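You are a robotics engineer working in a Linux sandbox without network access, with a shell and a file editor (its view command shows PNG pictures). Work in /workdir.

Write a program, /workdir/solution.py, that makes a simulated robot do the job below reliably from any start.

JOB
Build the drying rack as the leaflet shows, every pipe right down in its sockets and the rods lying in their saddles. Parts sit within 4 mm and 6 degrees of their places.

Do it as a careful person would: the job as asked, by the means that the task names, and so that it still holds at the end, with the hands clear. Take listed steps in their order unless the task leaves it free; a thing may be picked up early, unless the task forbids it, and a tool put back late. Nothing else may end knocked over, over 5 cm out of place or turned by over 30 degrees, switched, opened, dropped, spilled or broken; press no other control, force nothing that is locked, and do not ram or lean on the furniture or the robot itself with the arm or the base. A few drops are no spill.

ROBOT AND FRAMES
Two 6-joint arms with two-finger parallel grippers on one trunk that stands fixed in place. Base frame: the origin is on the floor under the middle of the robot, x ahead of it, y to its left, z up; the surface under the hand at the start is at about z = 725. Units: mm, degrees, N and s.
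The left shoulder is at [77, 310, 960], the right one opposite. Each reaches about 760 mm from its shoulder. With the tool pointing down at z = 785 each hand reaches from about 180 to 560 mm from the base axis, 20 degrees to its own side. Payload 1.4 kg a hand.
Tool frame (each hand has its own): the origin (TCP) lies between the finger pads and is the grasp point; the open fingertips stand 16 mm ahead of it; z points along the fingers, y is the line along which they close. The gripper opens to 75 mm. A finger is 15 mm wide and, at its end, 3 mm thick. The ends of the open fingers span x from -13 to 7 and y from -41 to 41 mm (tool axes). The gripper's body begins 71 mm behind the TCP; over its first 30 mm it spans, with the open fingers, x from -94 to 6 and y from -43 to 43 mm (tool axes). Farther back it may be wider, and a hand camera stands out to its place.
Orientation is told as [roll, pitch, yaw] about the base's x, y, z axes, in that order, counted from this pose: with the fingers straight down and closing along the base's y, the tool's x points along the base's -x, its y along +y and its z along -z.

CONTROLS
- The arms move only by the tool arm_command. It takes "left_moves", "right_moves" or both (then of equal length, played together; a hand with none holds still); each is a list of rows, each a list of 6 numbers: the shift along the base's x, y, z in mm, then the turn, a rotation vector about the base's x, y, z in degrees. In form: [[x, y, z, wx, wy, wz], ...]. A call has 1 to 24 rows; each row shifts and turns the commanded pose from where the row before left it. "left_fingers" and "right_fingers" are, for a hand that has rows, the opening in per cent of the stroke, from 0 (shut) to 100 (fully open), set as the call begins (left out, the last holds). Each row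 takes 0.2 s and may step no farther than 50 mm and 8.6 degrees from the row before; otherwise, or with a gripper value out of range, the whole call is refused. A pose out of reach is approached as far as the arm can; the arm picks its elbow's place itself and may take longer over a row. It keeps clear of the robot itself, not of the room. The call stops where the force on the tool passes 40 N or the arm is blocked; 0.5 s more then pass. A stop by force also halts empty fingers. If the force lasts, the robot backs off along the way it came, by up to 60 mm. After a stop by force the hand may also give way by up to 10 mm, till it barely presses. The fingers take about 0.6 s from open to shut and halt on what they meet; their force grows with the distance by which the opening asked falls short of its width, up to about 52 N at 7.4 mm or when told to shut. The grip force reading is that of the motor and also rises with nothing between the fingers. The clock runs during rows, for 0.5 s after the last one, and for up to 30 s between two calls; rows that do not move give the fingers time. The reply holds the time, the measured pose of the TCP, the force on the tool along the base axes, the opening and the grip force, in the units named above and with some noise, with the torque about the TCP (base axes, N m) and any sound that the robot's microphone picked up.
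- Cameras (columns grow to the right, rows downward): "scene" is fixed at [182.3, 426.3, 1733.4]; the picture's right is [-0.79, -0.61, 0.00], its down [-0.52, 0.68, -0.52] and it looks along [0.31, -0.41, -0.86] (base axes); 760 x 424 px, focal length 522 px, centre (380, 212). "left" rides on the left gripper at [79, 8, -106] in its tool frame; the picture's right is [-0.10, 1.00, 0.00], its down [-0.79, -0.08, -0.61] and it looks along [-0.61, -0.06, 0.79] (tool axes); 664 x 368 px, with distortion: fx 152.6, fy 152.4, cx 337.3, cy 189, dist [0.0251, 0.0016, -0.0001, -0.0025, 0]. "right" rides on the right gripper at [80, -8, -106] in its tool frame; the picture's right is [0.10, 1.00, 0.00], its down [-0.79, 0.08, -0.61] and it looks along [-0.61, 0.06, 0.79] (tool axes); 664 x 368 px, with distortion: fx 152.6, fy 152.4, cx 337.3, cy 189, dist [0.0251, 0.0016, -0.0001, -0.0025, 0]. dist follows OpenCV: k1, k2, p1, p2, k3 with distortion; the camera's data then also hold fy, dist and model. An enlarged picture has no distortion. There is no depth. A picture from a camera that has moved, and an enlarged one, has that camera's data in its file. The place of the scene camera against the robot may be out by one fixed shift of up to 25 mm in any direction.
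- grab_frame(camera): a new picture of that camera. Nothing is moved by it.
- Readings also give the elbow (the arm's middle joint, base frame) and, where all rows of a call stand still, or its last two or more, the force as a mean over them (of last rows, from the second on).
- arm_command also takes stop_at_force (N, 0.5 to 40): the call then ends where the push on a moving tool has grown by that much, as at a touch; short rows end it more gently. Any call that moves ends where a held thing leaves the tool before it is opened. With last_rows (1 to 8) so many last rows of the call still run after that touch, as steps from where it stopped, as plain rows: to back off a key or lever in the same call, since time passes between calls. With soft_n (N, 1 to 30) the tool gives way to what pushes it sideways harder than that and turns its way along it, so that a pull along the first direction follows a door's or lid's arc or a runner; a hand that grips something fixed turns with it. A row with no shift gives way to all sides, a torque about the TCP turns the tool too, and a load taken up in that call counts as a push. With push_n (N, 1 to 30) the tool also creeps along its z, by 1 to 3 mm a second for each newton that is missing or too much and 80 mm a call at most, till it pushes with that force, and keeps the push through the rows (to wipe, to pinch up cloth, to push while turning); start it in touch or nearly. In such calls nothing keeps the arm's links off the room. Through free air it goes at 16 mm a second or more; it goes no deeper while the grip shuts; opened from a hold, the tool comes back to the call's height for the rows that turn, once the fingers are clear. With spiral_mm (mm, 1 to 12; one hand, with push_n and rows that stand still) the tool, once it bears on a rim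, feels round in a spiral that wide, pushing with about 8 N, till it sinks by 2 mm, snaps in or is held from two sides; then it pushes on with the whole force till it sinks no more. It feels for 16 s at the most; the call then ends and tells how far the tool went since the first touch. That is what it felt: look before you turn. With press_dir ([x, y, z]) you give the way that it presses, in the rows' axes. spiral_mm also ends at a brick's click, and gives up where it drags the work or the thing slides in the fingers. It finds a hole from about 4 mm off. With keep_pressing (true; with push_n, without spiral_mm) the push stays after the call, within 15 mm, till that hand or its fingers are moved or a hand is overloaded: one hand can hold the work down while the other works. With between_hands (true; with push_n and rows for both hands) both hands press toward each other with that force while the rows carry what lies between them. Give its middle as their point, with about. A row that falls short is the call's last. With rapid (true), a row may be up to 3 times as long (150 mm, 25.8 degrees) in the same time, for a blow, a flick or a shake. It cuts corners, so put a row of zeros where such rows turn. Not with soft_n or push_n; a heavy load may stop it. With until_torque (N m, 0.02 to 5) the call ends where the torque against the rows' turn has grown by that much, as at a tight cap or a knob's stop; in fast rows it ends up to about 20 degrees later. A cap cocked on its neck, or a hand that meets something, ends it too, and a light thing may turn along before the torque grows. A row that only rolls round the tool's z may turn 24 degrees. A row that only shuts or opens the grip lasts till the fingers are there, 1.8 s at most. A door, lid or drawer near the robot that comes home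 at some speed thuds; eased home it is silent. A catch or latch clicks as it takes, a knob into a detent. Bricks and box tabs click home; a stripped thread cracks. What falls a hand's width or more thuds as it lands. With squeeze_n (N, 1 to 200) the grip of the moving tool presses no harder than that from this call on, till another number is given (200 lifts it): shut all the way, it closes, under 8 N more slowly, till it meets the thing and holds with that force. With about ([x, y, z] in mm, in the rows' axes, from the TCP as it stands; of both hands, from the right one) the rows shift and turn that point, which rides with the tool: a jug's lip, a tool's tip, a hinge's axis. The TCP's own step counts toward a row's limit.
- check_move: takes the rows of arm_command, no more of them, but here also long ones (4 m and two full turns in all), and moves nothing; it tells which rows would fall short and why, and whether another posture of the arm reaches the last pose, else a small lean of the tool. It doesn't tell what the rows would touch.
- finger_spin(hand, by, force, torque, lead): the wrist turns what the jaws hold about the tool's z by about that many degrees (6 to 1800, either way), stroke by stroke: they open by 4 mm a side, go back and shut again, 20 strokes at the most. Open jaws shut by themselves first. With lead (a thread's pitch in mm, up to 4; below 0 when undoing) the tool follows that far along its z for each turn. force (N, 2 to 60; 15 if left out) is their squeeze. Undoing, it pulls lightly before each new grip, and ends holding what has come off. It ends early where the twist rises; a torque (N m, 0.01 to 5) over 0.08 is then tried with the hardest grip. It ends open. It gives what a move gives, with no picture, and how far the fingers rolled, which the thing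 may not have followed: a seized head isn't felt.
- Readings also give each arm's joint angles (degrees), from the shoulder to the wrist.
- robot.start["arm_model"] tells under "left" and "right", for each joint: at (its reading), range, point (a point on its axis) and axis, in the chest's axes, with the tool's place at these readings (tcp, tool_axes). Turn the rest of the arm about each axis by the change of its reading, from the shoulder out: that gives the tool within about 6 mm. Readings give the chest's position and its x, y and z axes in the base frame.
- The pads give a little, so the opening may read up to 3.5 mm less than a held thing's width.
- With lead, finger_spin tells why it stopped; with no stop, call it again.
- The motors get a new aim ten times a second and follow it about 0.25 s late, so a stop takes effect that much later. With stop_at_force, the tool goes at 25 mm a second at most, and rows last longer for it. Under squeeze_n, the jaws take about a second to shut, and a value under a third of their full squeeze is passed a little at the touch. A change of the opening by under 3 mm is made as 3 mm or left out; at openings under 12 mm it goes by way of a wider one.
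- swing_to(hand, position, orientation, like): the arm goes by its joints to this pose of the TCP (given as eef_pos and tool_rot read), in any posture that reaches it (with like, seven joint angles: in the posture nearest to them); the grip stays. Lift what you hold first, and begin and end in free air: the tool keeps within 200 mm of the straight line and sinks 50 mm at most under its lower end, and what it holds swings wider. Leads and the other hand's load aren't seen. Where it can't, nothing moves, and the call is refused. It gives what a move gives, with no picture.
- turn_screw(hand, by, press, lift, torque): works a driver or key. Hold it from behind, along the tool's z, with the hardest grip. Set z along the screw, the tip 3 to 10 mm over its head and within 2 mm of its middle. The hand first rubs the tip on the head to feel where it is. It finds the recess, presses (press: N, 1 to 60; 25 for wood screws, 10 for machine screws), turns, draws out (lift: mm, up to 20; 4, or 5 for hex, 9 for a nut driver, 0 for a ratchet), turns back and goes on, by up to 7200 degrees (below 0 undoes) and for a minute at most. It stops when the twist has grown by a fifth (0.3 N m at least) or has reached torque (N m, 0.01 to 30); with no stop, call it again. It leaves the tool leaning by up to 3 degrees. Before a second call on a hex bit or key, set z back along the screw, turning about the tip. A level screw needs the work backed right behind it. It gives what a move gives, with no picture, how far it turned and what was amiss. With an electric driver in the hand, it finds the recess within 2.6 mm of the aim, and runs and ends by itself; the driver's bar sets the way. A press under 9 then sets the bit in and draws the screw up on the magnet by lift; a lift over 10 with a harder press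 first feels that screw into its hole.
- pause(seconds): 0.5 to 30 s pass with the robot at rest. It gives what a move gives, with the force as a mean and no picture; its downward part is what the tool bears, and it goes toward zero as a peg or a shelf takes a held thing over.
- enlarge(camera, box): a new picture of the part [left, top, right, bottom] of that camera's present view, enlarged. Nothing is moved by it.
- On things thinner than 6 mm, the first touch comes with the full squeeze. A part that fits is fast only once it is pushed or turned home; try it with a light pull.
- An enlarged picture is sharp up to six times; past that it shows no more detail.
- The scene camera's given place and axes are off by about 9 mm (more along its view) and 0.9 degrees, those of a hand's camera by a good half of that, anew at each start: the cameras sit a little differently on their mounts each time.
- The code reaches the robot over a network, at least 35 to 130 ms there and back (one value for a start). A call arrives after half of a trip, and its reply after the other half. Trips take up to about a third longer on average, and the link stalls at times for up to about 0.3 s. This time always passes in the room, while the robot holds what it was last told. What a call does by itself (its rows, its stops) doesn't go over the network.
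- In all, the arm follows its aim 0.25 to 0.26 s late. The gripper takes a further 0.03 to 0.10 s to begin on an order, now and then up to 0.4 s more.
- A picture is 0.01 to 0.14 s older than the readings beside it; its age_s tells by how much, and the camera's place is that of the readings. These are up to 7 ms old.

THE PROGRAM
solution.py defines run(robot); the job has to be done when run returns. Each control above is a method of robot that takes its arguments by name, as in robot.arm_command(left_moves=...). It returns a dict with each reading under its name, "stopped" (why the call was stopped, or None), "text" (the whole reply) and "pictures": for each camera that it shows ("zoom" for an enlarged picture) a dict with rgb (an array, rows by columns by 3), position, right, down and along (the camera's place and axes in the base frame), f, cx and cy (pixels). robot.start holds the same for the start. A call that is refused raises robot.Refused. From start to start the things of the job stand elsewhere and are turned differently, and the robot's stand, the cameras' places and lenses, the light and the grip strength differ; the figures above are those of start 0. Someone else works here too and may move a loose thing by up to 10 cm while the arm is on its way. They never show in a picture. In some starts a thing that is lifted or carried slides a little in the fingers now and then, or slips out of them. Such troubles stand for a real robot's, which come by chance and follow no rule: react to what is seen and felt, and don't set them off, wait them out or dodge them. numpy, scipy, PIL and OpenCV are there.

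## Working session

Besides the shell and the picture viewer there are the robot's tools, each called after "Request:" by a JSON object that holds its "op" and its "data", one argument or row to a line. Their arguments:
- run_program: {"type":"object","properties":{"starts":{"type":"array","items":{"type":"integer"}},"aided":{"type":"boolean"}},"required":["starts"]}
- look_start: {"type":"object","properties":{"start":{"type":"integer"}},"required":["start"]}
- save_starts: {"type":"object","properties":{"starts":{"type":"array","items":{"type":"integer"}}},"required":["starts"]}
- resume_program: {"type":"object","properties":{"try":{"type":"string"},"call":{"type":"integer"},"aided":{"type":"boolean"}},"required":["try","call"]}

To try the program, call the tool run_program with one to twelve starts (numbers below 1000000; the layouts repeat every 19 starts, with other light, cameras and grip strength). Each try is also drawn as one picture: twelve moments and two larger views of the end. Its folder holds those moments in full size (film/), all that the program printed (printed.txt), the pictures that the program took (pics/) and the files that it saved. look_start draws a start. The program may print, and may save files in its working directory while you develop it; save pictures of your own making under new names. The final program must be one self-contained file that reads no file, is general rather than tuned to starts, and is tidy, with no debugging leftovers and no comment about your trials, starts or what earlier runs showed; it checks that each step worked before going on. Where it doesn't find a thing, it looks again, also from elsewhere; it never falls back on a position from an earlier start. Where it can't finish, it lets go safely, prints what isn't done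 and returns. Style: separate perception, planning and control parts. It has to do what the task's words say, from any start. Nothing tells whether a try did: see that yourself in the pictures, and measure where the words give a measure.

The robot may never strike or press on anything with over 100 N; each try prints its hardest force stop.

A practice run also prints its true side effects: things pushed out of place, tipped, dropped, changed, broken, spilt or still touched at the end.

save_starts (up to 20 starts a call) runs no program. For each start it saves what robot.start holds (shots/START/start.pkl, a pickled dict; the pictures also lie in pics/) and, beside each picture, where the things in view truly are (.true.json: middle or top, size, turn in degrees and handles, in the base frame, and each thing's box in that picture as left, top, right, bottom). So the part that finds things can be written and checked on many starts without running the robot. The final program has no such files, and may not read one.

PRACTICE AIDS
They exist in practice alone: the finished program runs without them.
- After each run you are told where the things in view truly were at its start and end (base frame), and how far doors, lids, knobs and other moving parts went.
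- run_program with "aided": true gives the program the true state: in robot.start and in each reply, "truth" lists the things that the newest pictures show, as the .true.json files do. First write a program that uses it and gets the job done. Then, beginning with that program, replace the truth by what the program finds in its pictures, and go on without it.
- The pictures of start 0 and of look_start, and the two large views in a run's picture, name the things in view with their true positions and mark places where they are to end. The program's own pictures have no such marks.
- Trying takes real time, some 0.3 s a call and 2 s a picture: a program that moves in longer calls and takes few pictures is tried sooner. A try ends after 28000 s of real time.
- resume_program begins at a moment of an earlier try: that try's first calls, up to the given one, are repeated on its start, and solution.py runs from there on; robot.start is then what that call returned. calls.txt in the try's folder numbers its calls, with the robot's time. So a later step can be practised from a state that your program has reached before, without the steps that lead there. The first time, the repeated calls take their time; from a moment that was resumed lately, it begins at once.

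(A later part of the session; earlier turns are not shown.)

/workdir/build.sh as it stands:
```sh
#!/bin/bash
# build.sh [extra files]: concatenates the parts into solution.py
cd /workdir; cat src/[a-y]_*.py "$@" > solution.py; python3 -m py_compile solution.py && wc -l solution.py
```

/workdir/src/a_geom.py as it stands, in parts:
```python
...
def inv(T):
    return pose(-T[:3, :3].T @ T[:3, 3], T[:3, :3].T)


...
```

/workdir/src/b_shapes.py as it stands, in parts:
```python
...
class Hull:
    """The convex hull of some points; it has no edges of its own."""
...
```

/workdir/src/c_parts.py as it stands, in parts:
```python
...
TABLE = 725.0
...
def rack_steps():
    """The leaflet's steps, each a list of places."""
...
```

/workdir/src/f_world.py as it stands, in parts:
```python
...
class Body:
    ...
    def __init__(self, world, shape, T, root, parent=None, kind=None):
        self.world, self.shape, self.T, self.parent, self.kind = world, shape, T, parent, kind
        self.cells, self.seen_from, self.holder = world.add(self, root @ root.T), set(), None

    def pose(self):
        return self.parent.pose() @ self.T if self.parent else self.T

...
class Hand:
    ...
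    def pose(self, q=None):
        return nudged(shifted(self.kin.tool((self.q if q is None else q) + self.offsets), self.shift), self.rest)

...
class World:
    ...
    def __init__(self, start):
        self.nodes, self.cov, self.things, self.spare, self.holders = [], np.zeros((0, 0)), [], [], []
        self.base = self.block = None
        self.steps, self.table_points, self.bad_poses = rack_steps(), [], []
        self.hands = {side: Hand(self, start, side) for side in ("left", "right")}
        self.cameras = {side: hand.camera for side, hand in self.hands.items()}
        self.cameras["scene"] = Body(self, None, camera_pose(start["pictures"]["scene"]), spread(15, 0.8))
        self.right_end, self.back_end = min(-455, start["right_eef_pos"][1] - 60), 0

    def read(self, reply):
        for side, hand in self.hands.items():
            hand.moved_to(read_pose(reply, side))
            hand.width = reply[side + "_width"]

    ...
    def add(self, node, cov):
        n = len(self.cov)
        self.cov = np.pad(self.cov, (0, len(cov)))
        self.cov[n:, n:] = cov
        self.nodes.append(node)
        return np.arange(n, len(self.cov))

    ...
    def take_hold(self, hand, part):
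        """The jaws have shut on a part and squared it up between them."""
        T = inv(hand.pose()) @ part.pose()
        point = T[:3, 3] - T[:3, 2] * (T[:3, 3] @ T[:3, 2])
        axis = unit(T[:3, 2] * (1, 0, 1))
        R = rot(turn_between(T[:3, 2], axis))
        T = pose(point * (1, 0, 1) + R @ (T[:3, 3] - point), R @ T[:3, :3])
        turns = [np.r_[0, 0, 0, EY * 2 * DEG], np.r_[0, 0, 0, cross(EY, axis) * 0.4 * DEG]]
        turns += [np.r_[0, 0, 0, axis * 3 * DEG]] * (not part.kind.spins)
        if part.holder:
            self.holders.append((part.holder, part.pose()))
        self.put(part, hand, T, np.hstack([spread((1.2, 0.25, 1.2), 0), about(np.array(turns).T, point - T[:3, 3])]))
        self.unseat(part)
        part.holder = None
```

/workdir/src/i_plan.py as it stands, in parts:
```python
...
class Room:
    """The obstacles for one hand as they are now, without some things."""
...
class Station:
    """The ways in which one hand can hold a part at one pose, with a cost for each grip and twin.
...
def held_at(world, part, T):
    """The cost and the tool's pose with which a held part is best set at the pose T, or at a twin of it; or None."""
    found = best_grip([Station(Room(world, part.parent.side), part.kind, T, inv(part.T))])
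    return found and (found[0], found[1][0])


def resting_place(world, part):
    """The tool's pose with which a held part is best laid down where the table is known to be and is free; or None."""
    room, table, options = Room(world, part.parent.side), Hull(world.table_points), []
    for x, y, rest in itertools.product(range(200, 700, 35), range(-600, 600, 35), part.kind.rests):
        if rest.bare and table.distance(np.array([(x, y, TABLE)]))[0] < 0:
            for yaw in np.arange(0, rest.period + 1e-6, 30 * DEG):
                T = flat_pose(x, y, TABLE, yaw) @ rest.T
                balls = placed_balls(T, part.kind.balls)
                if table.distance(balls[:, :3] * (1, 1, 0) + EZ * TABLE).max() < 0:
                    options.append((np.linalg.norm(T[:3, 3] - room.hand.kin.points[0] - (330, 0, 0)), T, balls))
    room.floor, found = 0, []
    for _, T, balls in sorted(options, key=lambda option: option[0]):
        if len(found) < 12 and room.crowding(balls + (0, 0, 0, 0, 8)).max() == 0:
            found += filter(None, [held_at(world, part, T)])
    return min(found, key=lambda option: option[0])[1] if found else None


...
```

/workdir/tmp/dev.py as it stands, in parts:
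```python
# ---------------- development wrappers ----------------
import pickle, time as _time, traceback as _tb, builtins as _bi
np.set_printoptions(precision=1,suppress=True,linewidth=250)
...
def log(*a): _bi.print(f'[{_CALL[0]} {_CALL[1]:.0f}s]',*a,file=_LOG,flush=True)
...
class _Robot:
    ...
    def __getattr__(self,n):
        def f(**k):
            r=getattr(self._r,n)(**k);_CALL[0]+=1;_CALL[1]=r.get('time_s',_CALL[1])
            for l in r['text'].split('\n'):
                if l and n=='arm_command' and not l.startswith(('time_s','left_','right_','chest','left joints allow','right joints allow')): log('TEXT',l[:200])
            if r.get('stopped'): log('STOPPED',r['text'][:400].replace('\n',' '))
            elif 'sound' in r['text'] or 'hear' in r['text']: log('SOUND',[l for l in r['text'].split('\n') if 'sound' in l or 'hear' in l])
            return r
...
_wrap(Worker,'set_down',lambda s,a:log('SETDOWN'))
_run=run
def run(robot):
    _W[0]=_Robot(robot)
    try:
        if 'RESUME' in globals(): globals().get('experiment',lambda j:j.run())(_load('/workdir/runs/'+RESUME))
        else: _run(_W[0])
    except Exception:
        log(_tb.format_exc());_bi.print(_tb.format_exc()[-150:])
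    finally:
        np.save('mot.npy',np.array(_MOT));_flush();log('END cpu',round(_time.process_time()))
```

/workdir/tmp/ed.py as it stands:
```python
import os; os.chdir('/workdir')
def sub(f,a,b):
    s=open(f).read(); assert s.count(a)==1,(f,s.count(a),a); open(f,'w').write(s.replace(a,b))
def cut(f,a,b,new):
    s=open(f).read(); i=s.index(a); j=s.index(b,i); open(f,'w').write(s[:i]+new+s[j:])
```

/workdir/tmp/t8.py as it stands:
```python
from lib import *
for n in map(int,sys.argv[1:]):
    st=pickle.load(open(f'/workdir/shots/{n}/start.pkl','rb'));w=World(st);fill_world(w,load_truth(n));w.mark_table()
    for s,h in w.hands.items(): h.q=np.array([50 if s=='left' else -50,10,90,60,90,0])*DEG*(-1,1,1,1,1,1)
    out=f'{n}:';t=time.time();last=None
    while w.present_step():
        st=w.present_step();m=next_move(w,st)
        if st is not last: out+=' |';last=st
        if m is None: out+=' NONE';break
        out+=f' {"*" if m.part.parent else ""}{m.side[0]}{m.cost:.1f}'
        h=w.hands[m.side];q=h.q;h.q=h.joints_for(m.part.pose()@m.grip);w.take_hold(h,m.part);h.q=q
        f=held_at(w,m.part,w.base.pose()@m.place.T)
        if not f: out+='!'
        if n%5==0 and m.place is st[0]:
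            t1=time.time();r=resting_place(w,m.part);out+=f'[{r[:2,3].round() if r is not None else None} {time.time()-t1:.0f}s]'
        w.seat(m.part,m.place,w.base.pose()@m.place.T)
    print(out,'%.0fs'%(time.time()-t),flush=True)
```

```bash
cd /workdir; cat src/e_vision.py
```

```text
# ======================================================================================
# Perception 1: fitting the edges of known shapes to a picture.
# ======================================================================================

class Picture:
    """An undistorted picture with its gradients, and per edge direction the distance to the nearest edge."""

    def __init__(self, data):
        self.rgb, self.f = data["rgb"], data["f"]
        self.centre = np.array([data["cx"], data["cy"]]) - 0.5
        self.read = camera_pose(data)
        self.size = np.array(self.rgb.shape[1::-1])
        self.level = level = (self.rgb.astype(np.float32) + 6) / np.float32(np.percentile(self.rgb[::4, ::4], 98) + 6)
        self.light = cv2.GaussianBlur(level * level, (0, 0), 1.0)
        self.gx, self.gy = gradients(self.light)
        self.tone = cv2.GaussianBlur(15 * np.sqrt(level), (0, 0), 1.0)

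    def project(self, V):
        """Pixels of points given in the camera's frame."""
        return self.f * V[..., :2] / np.maximum(V[..., 2:], 5) + self.centre

    def edge_points(self):
        """The pixels on edges, and for each the angle of the direction in which the picture brightens."""
        gx, gy = gradients(self.tone)
        xx, yy, xy = (gx * gx).sum(2), (gy * gy).sum(2), (gx * gy).sum(2)
        angle, size = 0.5 * np.arctan2(2 * xy, xx - yy), np.sqrt(xx + yy)
        angle += np.pi * (gx.sum(2) * np.cos(angle) + gy.sum(2) * np.sin(angle) < 0)
        dx, dy = [(400 * size * f(angle)).astype(np.int16) for f in (np.cos, np.sin)]
        floor = 400 * max(0.13, 3.2 * float(np.median(size[::3, ::3])))
        rows, cols = np.nonzero(cv2.Canny(dx, dy, floor, 1.6 * floor, L2gradient=True))
        return np.c_[cols, rows], angle[rows, cols]

    def maps(self):
        return edge_maps(*self.edge_points, self.size)

    def edge_distance(self, uv, normal_angle, bright):
        """Distance in pixels from each point to an edge of its direction; NaN outside the picture."""
        px = np.rint(uv).astype(int)
        u, v = np.clip(px[..., 0], 0, self.size[0] - 1), np.clip(px[..., 1], 0, self.size[1] - 1)
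        distance = np.minimum(self.maps[map_index(normal_angle, bright), v, u] * np.float32(0.25),
                              self.maps[map_index(normal_angle, False), v, u] * np.float32(0.25) + 1)
        return np.where((u == px[..., 0]) & (v == px[..., 1]), distance, np.nan)

    def nearest_edge(self, uv, normal, bright, reach):
        """Offset along the normal to the best edge within reach, and that edge's quality from 0 to 1."""
        k = np.arange(-reach - 3, reach + 3.1, 0.5)
        X = (uv[:, None] + k[None, :, None] * normal[:, None]).astype(np.float32)
        gx, gy, light = [cv2.remap(g, X[..., 0], X[..., 1], cv2.INTER_CUBIC, borderMode=cv2.BORDER_REPLICATE)
                         for g in (self.gx, self.gy, self.light)]
        nx, ny = normal[:, 0, None, None], normal[:, 1, None, None]
        across, sideways = gx * nx + gy * ny, np.linalg.norm(gx * ny - gy * nx, axis=2)
        size = np.linalg.norm(across, axis=2)
        here, before, after = size[:, 6:-6], size[:, 5:-7], size[:, 7:-5]
        shading = np.maximum((across[:, 6:-6] * (across[:, :-12] + across[:, 12:])).sum(2) / (2 * here + 1e-9), 0)
        contrast = np.maximum(here - shading, 0) * 3.75 / np.maximum(light[:, 6:-6].mean(2), 1e-3) ** 0.75
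        peak = (here >= before) & (here > after) & (sideways[:, 6:-6] < 0.45 * here) & (contrast > 0.09)
        quality = peak * np.where((across[:, 6:-6].sum(2) > 0) | ~bright[:, None], 1, 0.6) * contrast / (contrast + 0.2)
        k = k[6:-6]
        best = np.arange(len(uv)), (quality * np.exp(-0.5 * (k / (0.7 * reach)) ** 2)).argmax(1)
        bend = np.minimum(before[best] - 2 * here[best] + after[best], -1e-9)
        return k[best[1]] + np.clip(0.25 * (before[best] - after[best]) / bend, -0.5, 0.5), quality[best]


def edge_maps(pixels, angles, size):
    """Quarter pixels to the nearest edge. Maps 0..15: edges that brighten toward that direction; 16..23: either way."""
    maps = []
    for k in range(16):
        near = pixels[np.abs(wrap(angles - k * np.pi / 8)) < 20 * DEG]
        blank = np.ones(size[::-1], np.uint8)
        blank[near[:, 1], near[:, 0]] = 0
        maps.append(np.minimum(cv2.distanceTransform(blank, cv2.DIST_L2, 3) * 4, 255).astype(np.uint8))
    return np.array(maps + [np.minimum(maps[k], maps[k + 8]) for k in range(8)])


def map_index(normal_angle, bright):
    k = np.rint(normal_angle * 8 / np.pi).astype(int) % 16
    return np.where(bright, k, 16 + k % 8)


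def gradients(image):
    return cv2.Sobel(image, -1, 1, 0, scale=0.125), cv2.Sobel(image, -1, 0, 1, scale=0.125)


def camera_pose(data):
    return pose(data["position"], orthonormal(np.array([data["right"], data["down"], data["along"]]).T))


def spread(shift, turn_deg):
    """The square root of a covariance of nudges, from standard deviations (scalars or one per axis)."""
    s = np.r_[np.ones(3) * shift, np.ones(3) * turn_deg * DEG]
    return np.diag(s)[:, s > 0]


def about(root, lever):
    """The same spread where its turns go about a point at lever from the frame's origin."""
    return np.vstack([root[:3] - cross(root[3:].T, np.tile(lever, (root.shape[1], 1))).T, root[3:]])


def root_of(cov):
    values, vectors = np.linalg.eigh(cov)
    keep = values > 1e-11
    return vectors[:, keep] * np.sqrt(values[keep])


class Fit:
    """Finds the pose T of a shape in a picture's camera frame.

    guess and root are the prior: a pose and the square root of the covariance of its nudges. blockers lists
    (shape, pose in the camera's frame, margin). score tells what share of the count of visible edge samples was
    matched; weakest is that share among the edges along the shape's length or among the others, whichever is less.
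    """

    def __init__(self, picture, shape, guess, root, blockers=()):
        self.picture, self.shape, self.guess, self.root, self.blockers = picture, shape, guess, root, blockers
        self.T, self.z, self.score, self.weakest, self.count = guess, np.zeros(root.shape[1]), 0.0, 0.0, 0
        self.info, self.pull, self.share = np.zeros((6, 6)), np.zeros(6), 0.0

    def visible(self, rows, border):
        """Those rows whose points lie in the picture, widened by border, and behind no blocker."""
        uv = self.picture.project(rows[:, :3])
        rows = rows[(uv > -border).all(1) & (uv < self.picture.size - 1 + border).all(1) & (rows[:, 2] > 25)]
        for shape, W, margin in self.blockers:
            if len(rows):
                back = inv(W)
                rows = rows[~shape.hides(back[:3, 3], apply(back, rows[:, :3]), margin)]
        return rows

    def good(self, least=0.4):
        return self.count >= 25 and self.score >= least and self.weakest >= least / 2

    def coloured_like(self, kind):
        facing = unit(inv(self.T)[:3, 3] * (1, 1, 0))
        for colour, along, radius in zip(kind.colours, (np.linspace(0.05, 0.7, 10), np.linspace(0.945, 0.965, 3)),
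                                         (kind.radius, CAP_R)):
            skin = apply(self.T, np.r_[-along, along][:, None] * EZ * kind.half + facing * radius)
            u, v = np.rint(self.picture.project(self.visible(skin, -1))).astype(int).T
            rgb = self.picture.level[v, u]
            right = [(low < x) & (x < high) for x, (low, high) in zip((rgb.mean(1), np.log(rgb[:, 0] / rgb[:, 2])), colour)]
            if np.all(right, axis=0).sum() <= 0.6 * len(rgb):
                return False
        return True

    def samples(self, T, border=-3, spacing=5.0):
        """Visible edge samples: points from the shape's origin in camera axes, tangents, normals, brightness;
        and what share of all its samples they are."""
        pic, eye = self.picture, inv(T)[:3, 3]
        e = self.shape.edges(eye, np.clip(spacing * np.linalg.norm(eye) / pic.f, 1.5, 6))
        E = np.hstack([apply(T, e[:, :3]), e[:, 3:6] @ T[:3, :3].T, e[:, 6:9] @ T[:3, :3].T, e[:, 9:]])
        E = self.visible(E, border)
        uv = pic.project(E[:, :3])
        tangent = unit(pic.project(E[:, :3] + 0.1 * E[:, 3:6]) - uv)
        normal = np.c_[-tangent[:, 1], tangent[:, 0]]
        normal *= np.where(((pic.project(E[:, :3] + 0.1 * E[:, 6:9]) - uv) * normal).sum(1) < 0, -1, 1)[:, None]
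        return E[:, :3] - T[:3, 3], E[:, 3:6], normal, E[:, 9], len(E) / max(len(e), 1)

    def refine(self, z, reaches):
        """Gauss-Newton on the distances to nearby edges, from the prior's coordinates z."""
        pic = self.picture
        for reach in reaches:
            T = nudged(self.guess, self.root @ z)
            P, tangent, normal, bright, share = self.samples(T)
            if len(P) < 10:
                return dict(T=T, z=z, score=0.0, count=0, share=0.0)
            V = P + T[:3, 3]
            soft = np.where(bright > 1, 1.7, 1.0)
            gap, quality = pic.nearest_edge(pic.project(V) + normal * (soft[:, None] - 1), normal, bright > 0, reach)
            slope = np.c_[normal, -(normal * V[:, :2]).sum(1) / V[:, 2]] * (pic.f / V[:, 2:])
            full = np.hstack([slope, cross(P, slope)])
            J, step = full @ self.root, np.zeros(len(z))
            for width in reach * np.array([1.0, 0.7, 0.5, 0.45, 0.45]):
                weight = quality / (1 + ((gap - J @ step) / width / soft) ** 2) ** 2 / ((0.3 * reach + 0.6) * soft) ** 2
                step = np.linalg.solve(J.T @ (J * weight[:, None]) + np.eye(len(z)), J.T @ (weight * gap) - z)
            z = z + step
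        hit = np.minimum(quality / 0.5, 1) * np.exp(-0.5 * ((gap - J @ step) / (0.8 * soft)) ** 2)
        along = np.abs(tangent @ T[:3, np.argmax(self.shape.high - self.shape.low)]) > 0.9
        weakest = min([hit.mean()] + [hit[group].mean() for group in (along, ~along) if group.sum() >= 12])
        return dict(T=nudged(self.guess, self.root @ z), z=z, score=float(hit.mean()), weakest=weakest, count=len(hit),
                    share=share, info=full.T @ (full * weight[:, None]), pull=full.T @ (weight * (gap - J @ step)))

    def candidates(self, count):
        """Distinct well-matching values of z, by an annealed random search over the prior."""
        pic, rng = self.picture, np.random.default_rng(0)
        P, _, normal, bright, _ = self.samples(self.guess, border=25)
        if len(P) < 10:
            return []
        pick = rng.permutation(len(P))[:140]
        P, bright, angle = P[pick], bright[pick] > 0, np.arctan2(normal[pick, 1], normal[pick, 0])

        def pixels(Z):
            X = Z @ self.root.T
            turned = cross(X[:, None, 3:], P[None])
            return pic.project(P + turned + 0.5 * cross(X[:, None, 3:], turned) + self.guess[:3, 3] + X[:, None, :3])

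        def cost(Z, width):
            d = pic.edge_distance(pixels(Z), angle, bright)
            miss = np.where(np.isnan(d), 0.7, np.minimum(d / width, 1)).mean(1)
            return miss + 0.003 * (Z * Z).sum(1)

        n = len(self.z)
        moves = (pixels(np.eye(n) * 0.1) - pixels(np.zeros((1, n)))).reshape(n, -1) * 10 / np.sqrt(len(P))
        axes, sizes, _ = np.linalg.svd(moves, full_matrices=False)
        width = float(np.clip(sizes[0] / 3, 4, 30))
        Z = rng.normal(size=(int(np.clip(sizes[0] * 70, 300, 2500)), n)) * 1.3 * np.where(sizes > width, 1, 0.6) @ axes.T
        while True:
            Z = Z[np.argsort(cost(Z, width))]
            best = []
            while len(Z) and len(best) < 12:
                best.append(Z[0])
                Z = Z[np.linalg.norm((Z - Z[0]) @ axes * sizes, axis=1) > max(0.7 * width, 3)]
            Z = np.array(best)
            if width <= 2.5:
                return list(Z[:count])
            width = max(width * 0.7, 2.5)
            for scale in (0.5, 0.25):
                noise = rng.normal(size=(len(Z), 25, n)) * np.minimum(scale * width / np.maximum(sizes, 1e-6), 0.6)
                noise[:, 0] = 0
                tried = Z[:, None] + noise @ axes.T
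                Z = tried[np.arange(len(Z)), cost(tried.reshape(-1, n), width).reshape(len(Z), -1).argmin(1)]

    def solve(self, enough=0.62):
        """Tries the guess first, and searches the whole prior if that does not fit well enough."""
        best = self.refine(self.z, (6, 4, 2.5, 2))
        if best["score"] < enough:
            found = [best] + [self.refine(z, (4, 2.5)) for z in self.candidates(4)]
            most = max(f["count"] for f in found) + 1
            best = max(found, key=lambda f: f["score"] * (f["count"] / most) ** 0.3 - 0.002 * f["z"] @ f["z"])
            best = self.refine(best["z"], (3, 2, 2))
        self.__dict__.update(best)
        return self


@functools.cache
def template(shape, direction):
    """A sample of the edges that a shape shows toward a direction."""
    rows = shape.edges(unit(np.array(direction) + 0.01) * 600, 3.0)
    return rows[np.linspace(0, len(rows) - 1, int(np.clip(len(rows) / 4, 60, 140))).astype(int)]


class Sweep:
    """A picture's edges cast onto a level plane, over which a shape can be slid and turned cheaply."""

    PITCH, LOW, SIZE = 2.0, np.array([-120.0, -960.0]), np.array([640, 1000])

    def __init__(self, picture, camera, height, tolerance):
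        self.picture, self.camera, self.height = picture, camera, height
        uv, angle = picture.edge_points
        normal = np.c_[np.cos(angle), np.sin(angle), 0 * angle] @ camera[:3, :3].T
        rays = np.c_[uv - picture.centre, np.full(len(uv), picture.f)] @ camera[:3, :3].T
        down = unit(rays)[:, 2] < -0.3
        at, angle = self.cast(camera[:3, 3] + rays[down], cross(normal[down], camera[:3, 2]), normal[down])
        inside = (at >= 0).all(1) & (at < self.SIZE).all(1)
        self.miss = np.minimum(edge_maps(at[inside], angle[inside], self.SIZE) * np.float32(25 * self.PITCH / tolerance), 100)
        self.miss = self.miss.astype(np.uint8)
        self.miss[:, ~self.shown(np.stack(np.meshgrid(*map(np.arange, self.SIZE)), -1))] = 70

    def point(self, cell):
        xy = self.LOW + cell * self.PITCH
        return np.concatenate([xy, np.full(xy.shape[:-1] + (1,), self.height)], -1)

    def shown(self, cells):
        V = apply(inv(self.camera), self.point(cells))
        return (np.abs(self.picture.project(V) - self.picture.size / 2) < self.picture.size / 2 - 2).all(-1) & (V[..., 2] > 5)

    def cast(self, P, tangent, inward):
        """The cells behind edge points, as seen from the camera, and the angles of the edges' normals there."""
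        eye = self.camera[:3, 3]
        at, along, across = [eye[:2] + (X - eye)[:, :2] * (self.height - eye[2]) / (X - eye)[:, 2:]
                             for X in (P, P + 0.1 * tangent, P + 0.1 * inward)]
        along, across = unit(along - at), across - at
        across -= along * (along * across).sum(1, keepdims=True)
        return np.rint((at - self.LOW) / self.PITCH).astype(int), np.arctan2(across[:, 1], across[:, 0])

    def poses(self, shape, rest, period, area, count):
        """The best-matching distinct poses of a shape that is turned like rest and then by up to period about the
        vertical, with its origin in the area (low and high corner)."""
        extent = np.abs(apply(pose(R=rest[:3, :3]), shape.corners)).max(0)
        turns = [rot(EZ * yaw) @ rest[:3, :3] for yaw in np.arange(0, period + 1e-6, 8 / extent[:2].max())]
        half = int(np.clip(4 * (self.camera[2, 3] - self.height) / extent[2], 24, 70) / self.PITCH / 2) * 2
        slides = np.stack(np.meshgrid(*[np.arange(-half, half, 2)] * 2), -1).reshape(-1, 2)
        low, high = [(np.array(corner) - self.LOW) // self.PITCH for corner in area]
        found = []
        for cell in itertools.product(*[np.arange(a + half, b + half, 2 * half, dtype=int) for a, b in zip(low, high)]):
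            if self.shown(cell + slides[::7]).any():
                centre, scores = self.point(np.array(cell)), []
                for R in turns:
                    E = template(shape, tuple(np.rint(unit((self.camera[:3, 3] - centre) @ R) * 5)))
                    at, angle = self.cast(centre + E[:, :3] @ R.T, E[:, 3:6] @ R.T, E[:, 6:9] @ R.T)
                    index = (map_index(angle, E[:, 9] > 0) * self.SIZE[1] + at[:, 1]) * self.SIZE[0] + at[:, 0]
                    scores.append(self.miss.take(index[:, None] + slides @ (1, self.SIZE[0]), mode="clip").sum(0) / len(E))
                found.append(np.c_[np.min(scores, 0), self.point(cell + slides), np.argmin(scores, 0)])
        found, poses = np.vstack(found + [np.zeros((0, 5))]), []
        found = found[np.argsort(found[:, 0])]
        while len(found) and len(poses) < count and found[0, 0] < 62:
            poses.append(pose(found[0, 1:4], turns[int(found[0, 4])]))
            found = found[shape.box.distance(apply(inv(poses[-1]), found[:, 1:4]) * 1.5) > 6]
        return poses
```

```bash
cd /workdir; ls runs | tail -30; grep -h "END" runs/015_*/log.txt; for d in runs/015_*; do tail -1 $d/calls.txt; ls $d/v*.jpg | wc -l; done; free -m; nproc; du -sh runs; df -h /workdir | tail -1
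```

```text
011_start2
011_start3
011_start4
011_start5
011_start6
011_start7
012_start1
012_start2
012_start3
012_start9
013_start1
013_start2
013_start3
013_start9
014_start2
015_start1
015_start2
015_start3
015_start9
016_start14
016_start2
016_start3
016_start9
017_start3
018_start1
018_start14
018_start2
018_start3
018_start9
019_start2
[1045 1658s] END cpu 162
[404 683s] END cpu 152
[898 1335s] END cpu 133
[823 1241s] END cpu 128
1045 1658.0 s arm_command
201
404 683.0 s arm_command
90
898 1334.8 s arm_command
141
823 1240.7 s arm_command
150
               total        used        free      shared  buff/cache   available
Mem:            3984         322        3548          13         337        3661
Swap:              0           0           0
2
1.1G	runs
/dev/vda        252G  2.6G   79G   4% /
```

```bash
cd /workdir; cat src/b_shapes.py; cat tmp/truth.py; cat tmp/lib.py
```

```text
# ======================================================================================
# Shapes: solids that give their visible edges, hide what lies behind them, and tell distances.
# An edge sample is a row [point, tangent, direction into the solid's face, bright]; bright is 1 if that
# side is the brighter, and 2 if besides it darkens toward the edge, which then seems to lie further in.
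# ======================================================================================

def line_samples(a, b, inward, bright, step):
    n = max(int(np.linalg.norm(b - a) / step), 1)
    t = (np.arange(n)[:, None] + 0.5) / n
    return np.hstack([a + t * (b - a), np.tile(np.r_[unit(b - a), inward, bright], (n, 1))])


def ring_samples(centre, u, v, radius, bright, step, sign=1):
    n = int(np.clip(2 * np.pi * radius / step, 12, 90))
    t = np.arange(n)[:, None] * (2 * np.pi / n)
    out = np.cos(t) * u + np.sin(t) * v
    return np.hstack([centre + radius * out, np.cos(t) * v - np.sin(t) * u, -sign * out, np.full((n, 1), bright)])


class Tube:
    """A cylinder from a to b. ends names the outer rims to be seen, bores gives the bore radius at each end."""

    def __init__(self, a, b, radius, ends=(True, True), bores=(0, 0), sides=True, bright=0):
        self.a, self.b, self.radius, self.bright = np.array(a, float), np.array(b, float), radius, bright
        self.ends, self.bores, self.sides = ends, bores, sides
        self.length = np.linalg.norm(self.b - self.a)
        self.axis = (self.b - self.a) / self.length
        self.u = unit(cross(self.axis, EX if abs(self.axis[0]) < 0.9 else EY))
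        self.v = cross(self.axis, self.u)
        side = radius * np.hypot(self.u, self.v)
        self.low, self.high = np.minimum(self.a, self.b) - side, np.maximum(self.a, self.b) + side

    def edges(self, eye, step):
        out = []
        height = (eye - self.a) @ self.axis
        radial = eye - self.a - height * self.axis
        far = np.linalg.norm(radial)
        if self.sides and far > self.radius * 1.05:
            c = self.radius / far
            for s in (-1, 1):
                n = c * radial / far + s * np.sqrt(1 - c * c) * cross(self.axis, radial / far)
                out.append(line_samples(self.a + self.radius * n, self.b + self.radius * n, -n, self.bright, step))
        for centre, seen, bore, facing in zip((self.a, self.b), self.ends, self.bores,
                                              (height < -3, height > self.length + 3)):
            if seen:
                ring = ring_samples(centre, self.u, self.v, self.radius, self.bright, step)
                out.append(ring if facing else ring[((eye - ring[:, :3]) * ring[:, 6:9]).sum(1) < 0])
            if bore and facing:
                out.append(ring_samples(centre, self.u, self.v, bore, 1, step, -1))
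        return out

    def hides(self, eye, P, margin):
        o, d = eye - self.a, P - eye
        oh, dh = o @ self.axis, d @ self.axis
        dh = np.where(np.abs(dh) < 1e-9, 1e-9, dh)
        t0, t1 = (-margin - oh) / dh, (self.length + margin - oh) / dh
        A = np.maximum((d * d).sum(1) - dh * dh, 1e-9)
        B = d @ o - oh * dh
        disc = B * B - A * (o @ o - oh * oh - (self.radius + margin) ** 2)
        root = np.sqrt(np.maximum(disc, 0))
        enter = np.maximum(np.maximum(np.minimum(t0, t1), (-B - root) / A), 0)
        leave = np.minimum(np.minimum(np.maximum(t0, t1), (-B + root) / A), 1)
        return (disc > 0) & (enter < leave)

    def distance(self, P):
        h = (P - self.a) @ self.axis
        r = np.linalg.norm(P - self.a - h[:, None] * self.axis, axis=1) - self.radius
        h = np.abs(h - self.length / 2) - self.length / 2
        return np.hypot(np.maximum(r, 0), np.maximum(h, 0)) + np.minimum(np.maximum(r, h), 0)


class Box:
    """An axis-parallel box; of its edges only those of the top face are used, if seen is set."""

    def __init__(self, low, high, seen=True):
        self.low, self.high, self.seen = np.array(low, float), np.array(high, float), seen

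    def edges(self, eye, step):
        if not self.seen:
            return []
        (x0, y0, _), (x1, y1, z) = self.low, self.high
        corners = np.array([[x0, y0, z], [x1, y0, z], [x1, y1, z], [x0, y1, z]])
        return [line_samples(corners[i], corners[(i + 1) % 4], inward, 0, step * (3 if x1 - x0 > 50 else 1))
                for i, inward in enumerate((EY, -EX, -EY, EX))]

    def hides(self, eye, P, margin):
        d = P - eye
        d = np.where(np.abs(d) < 1e-9, 1e-9, d)
        t0, t1 = (self.low - margin - eye) / d, (self.high + margin - eye) / d
        return np.maximum(np.minimum(t0, t1).max(1), 0) < np.minimum(np.maximum(t0, t1).min(1), 1)

    def distance(self, P):
        d = np.maximum(self.low - P, P - self.high)
        return np.linalg.norm(np.maximum(d, 0), axis=1) + np.minimum(d.max(1), 0)


class Ball:
    def __init__(self, centre, radius):
        self.centre, self.radius = np.array(centre, float), radius
        self.low, self.high = self.centre - radius, self.centre + radius

    def edges(self, eye, step):
        far = np.linalg.norm(eye - self.centre)
        w = (eye - self.centre) / far
        u = unit(cross(w, np.array([0.3, 0.9, 0.1])))
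        c = min(self.radius / far, 0.99)
        middle, radius = self.centre + w * self.radius * c, self.radius * np.sqrt(1 - c * c)
        return [ring_samples(middle, u, cross(w, u), radius, 0, step)]

    def hides(self, eye, P, margin):
        d = P - eye
        t = np.clip(d @ (self.centre - eye) / (d * d).sum(1), 0, 1)
        return np.linalg.norm(eye + t[:, None] * d - self.centre, axis=1) < self.radius + margin

    def distance(self, P):
        return np.linalg.norm(P - self.centre, axis=1) - self.radius


class Hull:
    """The convex hull of some points; it has no edges of its own."""

    def __init__(self, points):
        self.planes = np.unique(ConvexHull(points).equations.round(6), axis=0)
        self.low, self.high = np.min(points, 0), np.max(points, 0)

    def edges(self, eye, step):
        return []

    def hides(self, eye, P, margin):
        along = (P - eye) @ self.planes[:, :3].T
        along = np.where(np.abs(along) < 1e-9, 1e-9, along)
        t = (margin - self.planes[:, 3] - self.planes[:, :3] @ eye) / along
        return np.where(along < 0, t, 0).max(1) < np.where(along > 0, t, 1).min(1).clip(max=1)

    def distance(self, P):
        return (P @ self.planes[:, :3].T + self.planes[:, 3]).max(1)


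class Outline:
    """A chain of edges round something dark that lies toward the point inside; it has no body."""

    def __init__(self, points, inside):
        self.points, self.inside = np.array(points, float), np.array(inside, float)
        self.low, self.high = self.points.min(0), self.points.max(0)

    def edges(self, eye, step):
        return [line_samples(a, b, unit((a + b) / 2 - self.inside), 1, step)
                for a, b in zip(self.points, self.points[1:])]

    def hides(self, eye, P, margin):
        return np.zeros(len(P), bool)


class Shape:
    """A set of solids in one frame, within the box from low to high."""

    def __init__(self, *solids):
        self.solids = solids
        self.low, self.high = np.min([s.low for s in solids], 0), np.max([s.high for s in solids], 0)
        self.corners = np.array(np.meshgrid(*zip(self.low, self.high))).reshape(3, -1).T
        self.box = Box(self.low, self.high)

    def hides(self, eye, P, margin=-0.4):
        hidden = self.box.hides(eye, P, margin)
        if hidden.any():
            hidden[hidden] = np.any([s.hides(eye, P[hidden], margin) for s in self.solids], axis=0)
        return hidden

    def edges(self, eye, step):
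        rows = [e for s in self.solids for e in s.edges(eye, step)]
        if not rows:
            return np.zeros((0, 10))
        rows = np.vstack(rows)
        return rows[~self.hides(eye, rows[:, :3])]

    def distance(self, P):
        return np.min([s.distance(P) for s in self.solids], axis=0)


def truth_things(start):
    """(kind, pose) from the true lists"""
    out=[];base=None
    for t in start:
        c=np.array(t['centre']);yaw=t['yaw']*DEG
        if t['name']=='drying rack base': base=flat_pose(c[0],c[1],TABLE,yaw)
        elif 'pipe' in t['name']: out.append((LONG if 'long' in t['name'] else SHORT,pose((c[0],c[1],TABLE+12+t['size'][2]/2))))
        elif 'rail' in t['name']: out.append((TEE if 'tee' in t['name'] else ELBOW,flat_pose(c[0],c[1],TABLE+22,yaw+np.pi/2)@LEVEL))
        elif 'rod' in t['name']: out.append((ROD,flat_pose(c[0],c[1],748,yaw)@LEVEL))
    return base,out
def load_truth(n):
    import json
    seen={}
    for cam in ('scene','left','right'):
        for t in json.load(open(f'/workdir/shots/{n}/pics/000_{cam}.true.json'))['things']: seen[(t['name'],tuple(t['centre']))]=t
    return list(seen.values())
def fill_world(w,truth,err=1.0):
    base,parts=truth_things(truth)
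    w.base=w.new(BASE,base,spread((err,err,0),(0,0,err)));w.base.seen_from={1,2}
    rods=[T for k,T in parts if k is ROD]
    if len(rods)==3: parts.append((ROD,shifted(rods[2],rods[2][:3,3]-rods[1][:3,3])))
    for kind,T in parts:
        b=w.new(kind.shape,T,spread((err,err,.3),(.2,.2,0 if kind in(LONG,SHORT) else err)),kind=kind);b.holder=kind.rests[0].holder;b.seen_from={1,2}
    P=np.array([T[:3,3] for k,T in parts if k in(LONG,SHORT)]);L=np.mean([T[:3,3] for k,T in parts if k is LONG],0)-P.mean(0)
    w.block=w.new(BLOCK,flat_pose(*P.mean(0)[:2],TABLE,np.arctan2(L[1],L[0])),spread((err,err,0),(0,0,err)))
import sys,pickle,time,glob,os
for _f in sorted(glob.glob('/workdir/src/[a-y]_*.py')): exec(compile(open(_f).read(),_f,'exec'))
sys.path.insert(0,'/workdir/tmp')
from mont import montage
from scipy.optimize import least_squares
np.set_printoptions(precision=2,suppress=True,linewidth=200)
U6=np.r_[1,1,1,DEG,DEG,DEG]
def drawfit(F,T=None,z=1,im=None,col=(255,0,255),spacing=5):
    T=F.T if T is None else T
    if im is None: im=cv2.resize(F.picture.rgb,None,fx=z,fy=z,interpolation=cv2.INTER_CUBIC)
    P=F.samples(T,spacing=spacing)[0]
    for u in (F.picture.project(P+T[:3,3])+.5)*z-.5: cv2.circle(im,(int(u[0]*8),int(u[1]*8)),4,col,-1,cv2.LINE_AA,3)
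    return im
exec(open('/workdir/tmp/truth.py').read())
```

```bash
cd /workdir; cp -r src bak/src6; cat > /tmp/e.py <<'EOF'
exec(open('/workdir/tmp/ed.py').read())
sub('src/i_plan.py','Station(Room(world, part.parent.side), part.kind, T, inv(part.T))','Station(Room(world, part.parent.side, other_arm=False), part.kind, T, inv(part.T))')
sub('src/i_plan.py','''    """The tool's pose with which a held part is best laid down where the table is known to be and is free; or None."""
    room, table, options = Room(world, part.parent.side), Hull(world.table_points), []''','''    """The tool's pose with which a held part is best laid down: where the table is known to be and is free,
    else where it was taken from; or None."""
    room, table, options = Room(world, part.parent.side, other_arm=False), Hull(world.table_points), []''')
sub('src/i_plan.py','''    return min(found, key=lambda option: option[0])[1] if found else None
''','''    found = found or list(filter(None, [held_at(world, part, part.origin)]))
    return min(found, key=lambda option: option[0])[1] if found else None
''')
sub('src/f_world.py','''        self.steps, self.table_points, self.bad_poses = rack_steps(), [], []
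''','''        self.steps, self.bad_poses = rack_steps(), []
        self.table_points = [(*start[side + "_eef_pos"][:2], TABLE + z) for side in ("left", "right") for z in (-99, 99)]
''')
sub('src/f_world.py','''        T = inv(hand.pose()) @ part.pose()
        point =''','''        part.origin = part.pose()
        T = inv(hand.pose()) @ part.origin
        point =''')
sub('src/f_world.py','self.holders.append((part.holder, part.pose()))','self.holders.append((part.holder, part.origin))')
sub('src/f_world.py','''        self.cells, self.seen_from, self.holder = world.add(self, root @ root.T), set(), None
''','''        self.cells, self.seen_from, self.holder, self.origin = world.add(self, root @ root.T), set(), None, T
''')
EOF
python3 /tmp/e.py; cd tmp; (python3 t8.py 0 5 6 10 11 > /tmp/o1 2>&1 &  python3 t8.py 15 17 3 9 2 > /tmp/o2 2>&1; wait); cat /tmp/o1 /tmp/o2
```

```text
0: | r3.1 l1.0[[408. 237.] 0s] l1.4 l1.3 | l2.9[[375. 377.] 1s] l0.8 | r1.2 r1.2[[ 488. -299.] 1s] | r2.3 l1.3[[444. 313.] 0s] l2.1 l0.2 | r6.0 *l6.3[[ 422. -104.] 10s] r1.0 | r1.6 r1.6[[ 490. -379.] 2s] 28s
5: | l1.3 l0.2 l0.1 l0.1[[373. 418.] 1s] | l0.8 l0.1[[477. 417.] 1s] | r1.1 r0.7[[ 305. -281.] 1s] | r1.3 l0.4 l0.4 l0.1[[373. 348.] 0s] | r4.2[[ 473. -358.] 1s] r0.4 | r1.6 r1.4[[ 408. -351.] 1s] 13s
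6: | l2.1 l1.7 l0.4 l0.7 | l6.1 l5.4 | l0.8 l0.9 | l2.6 l2.1 l0.1 l0.1 | l7.6 r3.4 | l1.2 l1.3 5s
10: | r2.1 l0.9 l0.1[[374. 348.] 0s] l0.1 | l2.6 l0.1[[372. 382.] 1s] | r1.3 r0.7[[270.  -9.] 1s] | r1.1 l1.3 l0.1[[372. 345.] 0s] l0.1 | r4.3 r0.4[[ 442. -425.] 1s] | r2.0 r1.1[[ 515. -289.] 1s] 10s
11: | l4.0 l1.3 l1.7 l1.8 | l5.2 l1.1 | r1.2 r0.9 | r2.9 l1.7 l0.9 l0.3 | r6.3 *r6.3 r0.8 | r1.6 r1.3 7s
15: | l0.1 l0.1 l0.1[[342. 483.] 2s] l0.3 | l0.1 l0.1[[373. 449.] 4s] | l0.5 r0.6[[ 313. -138.] 1s] | l0.5 l0.1 l0.2[[407. 240.] 1s] l0.2 | l3.9 r0.6[[ 372. -322.] 4s] | l1.0 r1.0[[ 445. -218.] 1s] 24s
17: | l2.5 l2.1 l0.2 l0.8 | l5.9 *l5.9 l0.4 | r2.6 r1.6 | r3.2 l2.7 l0.1 l0.1 | r8.1 *l8.5 r1.8 | r3.1 r2.0 9s
3: | l1.2 l0.1 l0.2 l0.1 | l1.1 l0.1 | r0.6 r0.5 | r0.5 l0.2 l0.6 l0.1 | r1.5 r0.1 | r1.0 r1.0 6s
9: | l1.3 l0.1 l0.1 l0.1 | l0.9 l1.6 | r1.7 r1.0 | l1.5 l0.4 l0.4 l0.1 | r3.5 *l3.5 r0.8 | r2.3 r1.5 6s
2: | l1.8 l0.8 l0.4 l0.4 | l2.1 l0.1 | r1.2 r0.7 | r1.6 l1.3 l0.1 l0.1 | r4.4 r0.4 | r1.6 r1.2 5s
```

```bash
cd /workdir; cat > /tmp/e.py <<'EOF'
exec(open('/workdir/tmp/ed.py').read())
sub('tmp/dev.py',"""            r=getattr(self._r,n)(**k);""","""            if _CALL[1]>globals().get('CAP',3000) or _os.path.exists('/workdir/tmp/STOP'): raise KeyError('cap')
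            r=getattr(self._r,n)(**k);""")
sub('tmp/dev.py',"import pickle, time as _time,","import pickle, os as _os, resource as _res, time as _time,")
sub('tmp/dev.py',"log('END cpu',round(_time.process_time()))","log('END cpu',round(_time.process_time()),'MB',_res.getrusage(0).ru_maxrss//1024,'real',round(_time.time()-_T0))")
sub('tmp/dev.py',"_run=run\n","_run=run;_T0=_time.time()\n")
EOF
python3 /tmp/e.py; echo "CAP=420" > tmp/cap.py; ./build.sh tmp/dev.py tmp/cap.py
```

```text
2272 solution.py
```

Request:
{"op": "run_program", "data": {
  "starts": [193,205]
}}

```text
start 193: the program ran to its end; ended at 421 s after 241 calls; force stops 0; side effects: rack long rail1 is still touched; picture: runs/020_start193/film.png
truly, at the start (base frame, mm): drying rack base middle [391.0, -11.0, 745.0], turned -89.0 degrees; long pipe middle [417.0, 242.0, 794.0], turned -93.0 degrees; long pipe middle [414.0, 186.0, 794.0], turned -93.0 degrees; long pipe middle [477.0, 239.0, 794.0], turned -93.0 degrees; long pipe middle [474.0, 183.0, 794.0], turned -93.0 degrees; tee rail middle [418.0, 325.0, 750.0], turned -96.0 degrees; drying rod middle [415.0, -200.0, 748.0], turned 0.0 degrees; tee rail middle [472.0, 435.0, 750.0], turned -89.0 degrees; drying rod middle [415.0, -240.0, 748.0], turned 0.0 degrees; short pipe middle [297.0, 249.0, 779.0], turned -93.0 degrees; short pipe middle [294.0, 193.0, 779.0], turned -93.0 degrees; short pipe middle [357.0, 246.0, 779.0], turned -93.0 degrees; short pipe middle [354.0, 190.0, 779.0], turned -93.0 degrees; elbow rail middle [398.0, -391.0, 750.0], turned -89.0 degrees; drying rod middle [415.0, -280.0, 748.0], turned 0.0 degrees; elbow rail middle [380.0, -488.0, 750.0], turned -64.0 degrees
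truly, at the end (base frame, mm): drying rack base middle [391.0, -11.0, 745.0], turned -89.0 degrees; long pipe middle [313.0, -132.0, 803.0], turned 59.0 degrees; long pipe middle [473.0, -130.0, 802.0], turned -169.0 degrees; long pipe middle [469.0, 110.0, 802.0], turned -90.0 degrees; long pipe middle [310.0, 108.0, 802.0], turned -159.0 degrees; tee rail middle [418.0, 325.0, 750.0], turned -96.0 degrees; drying rod middle [415.0, -200.0, 748.0], turned 0.0 degrees; tee rail middle [390.0, -126.0, 885.0], turned -89.0 degrees; drying rod middle [415.0, -240.0, 748.0], turned 0.0 degrees; short pipe middle [297.0, 249.0, 779.0], turned -93.0 degrees; short pipe middle [294.0, 193.0, 779.0], turned -93.0 degrees; short pipe middle [357.0, 246.0, 779.0], turned -93.0 degrees; short pipe middle [354.0, 190.0, 779.0], turned -93.0 degrees; elbow rail middle [398.0, -391.0, 750.0], turned -89.0 degrees; drying rod middle [415.0, -280.0, 748.0], turned 0.0 degrees; elbow rail middle [380.0, -488.0, 750.0], turned -64.0 degrees
[82] Trouble: no clear way.
TOP'): raise KeyError('cap')
                                                                                   ^^^^^^^^^^^^^^^^^^^^^
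KeyError: 'cap'

start 205: the program ran to its end; ended at 421 s after 244 calls; force stops 0; side effects: rack long rail0 is still touched; picture: runs/020_start205/film.png
truly, at the start (base frame, mm): drying rack base middle [351.0, 105.0, 745.0], turned -9.0 degrees; long pipe middle [402.0, 360.0, 794.0], turned -85.0 degrees; long pipe middle [406.0, 305.0, 794.0], turned -85.0 degrees; long pipe middle [462.0, 365.0, 794.0], turned -85.0 degrees; long pipe middle [466.0, 309.0, 794.0], turned -85.0 degrees; tee rail middle [366.0, 425.0, 750.0], turned -89.0 degrees; drying rod middle [314.0, -98.0, 748.0], turned 2.0 degrees; tee rail middle [413.0, 573.0, 750.0], turned 180.0 degrees; drying rod middle [316.0, -138.0, 748.0], turned 2.0 degrees; short pipe middle [282.0, 351.0, 779.0], turned -85.0 degrees; short pipe middle [287.0, 295.0, 779.0], turned -85.0 degrees; short pipe middle [342.0, 356.0, 779.0], turned -85.0 degrees; short pipe middle [347.0, 300.0, 779.0], turned -85.0 degrees; elbow rail middle [328.0, -277.0, 750.0], turned -88.0 degrees; drying rod middle [317.0, -178.0, 748.0], turned 2.0 degrees; elbow rail middle [390.0, -368.0, 750.0], turned 109.0 degrees
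truly, at the end (base frame, mm): drying rack base middle [351.0, 105.0, 745.0], turned -9.0 degrees; long pipe middle [245.0, 201.0, 803.0], turned 131.0 degrees; long pipe middle [457.0, 7.0, 803.0], turned 51.0 degrees; long pipe middle [483.0, 165.0, 803.0], turned -169.0 degrees; long pipe middle [220.0, 43.0, 803.0], turned 111.0 degrees; tee rail middle [232.0, 121.0, 878.0], turned 171.0 degrees; drying rod middle [314.0, -98.0, 748.0], turned 2.0 degrees; tee rail middle [470.0, 86.0, 865.0], turned -9.0 degrees; drying rod middle [316.0, -138.0, 748.0], turned 2.0 degrees; short pipe middle [283.0, 351.0, 779.0], turned -85.0 degrees; short pipe middle [287.0, 295.0, 779.0], turned -85.0 degrees; short pipe middle [342.0, 356.0, 779.0], turned -85.0 degrees; short pipe middle [347.0, 300.0, 779.0], turned -85.0 degrees; elbow rail middle [328.0, -277.0, 750.0], turned -88.0 degrees; drying rod middle [317.0, -178.0, 748.0], turned 2.0 degrees; elbow rail middle [390.0, -368.0, 750.0], turned 109.0 degrees
TOP'): raise KeyError('cap')
                                                                                   ^^^^^^^^^^^^^^^^^^^^^
KeyError: 'cap'
```

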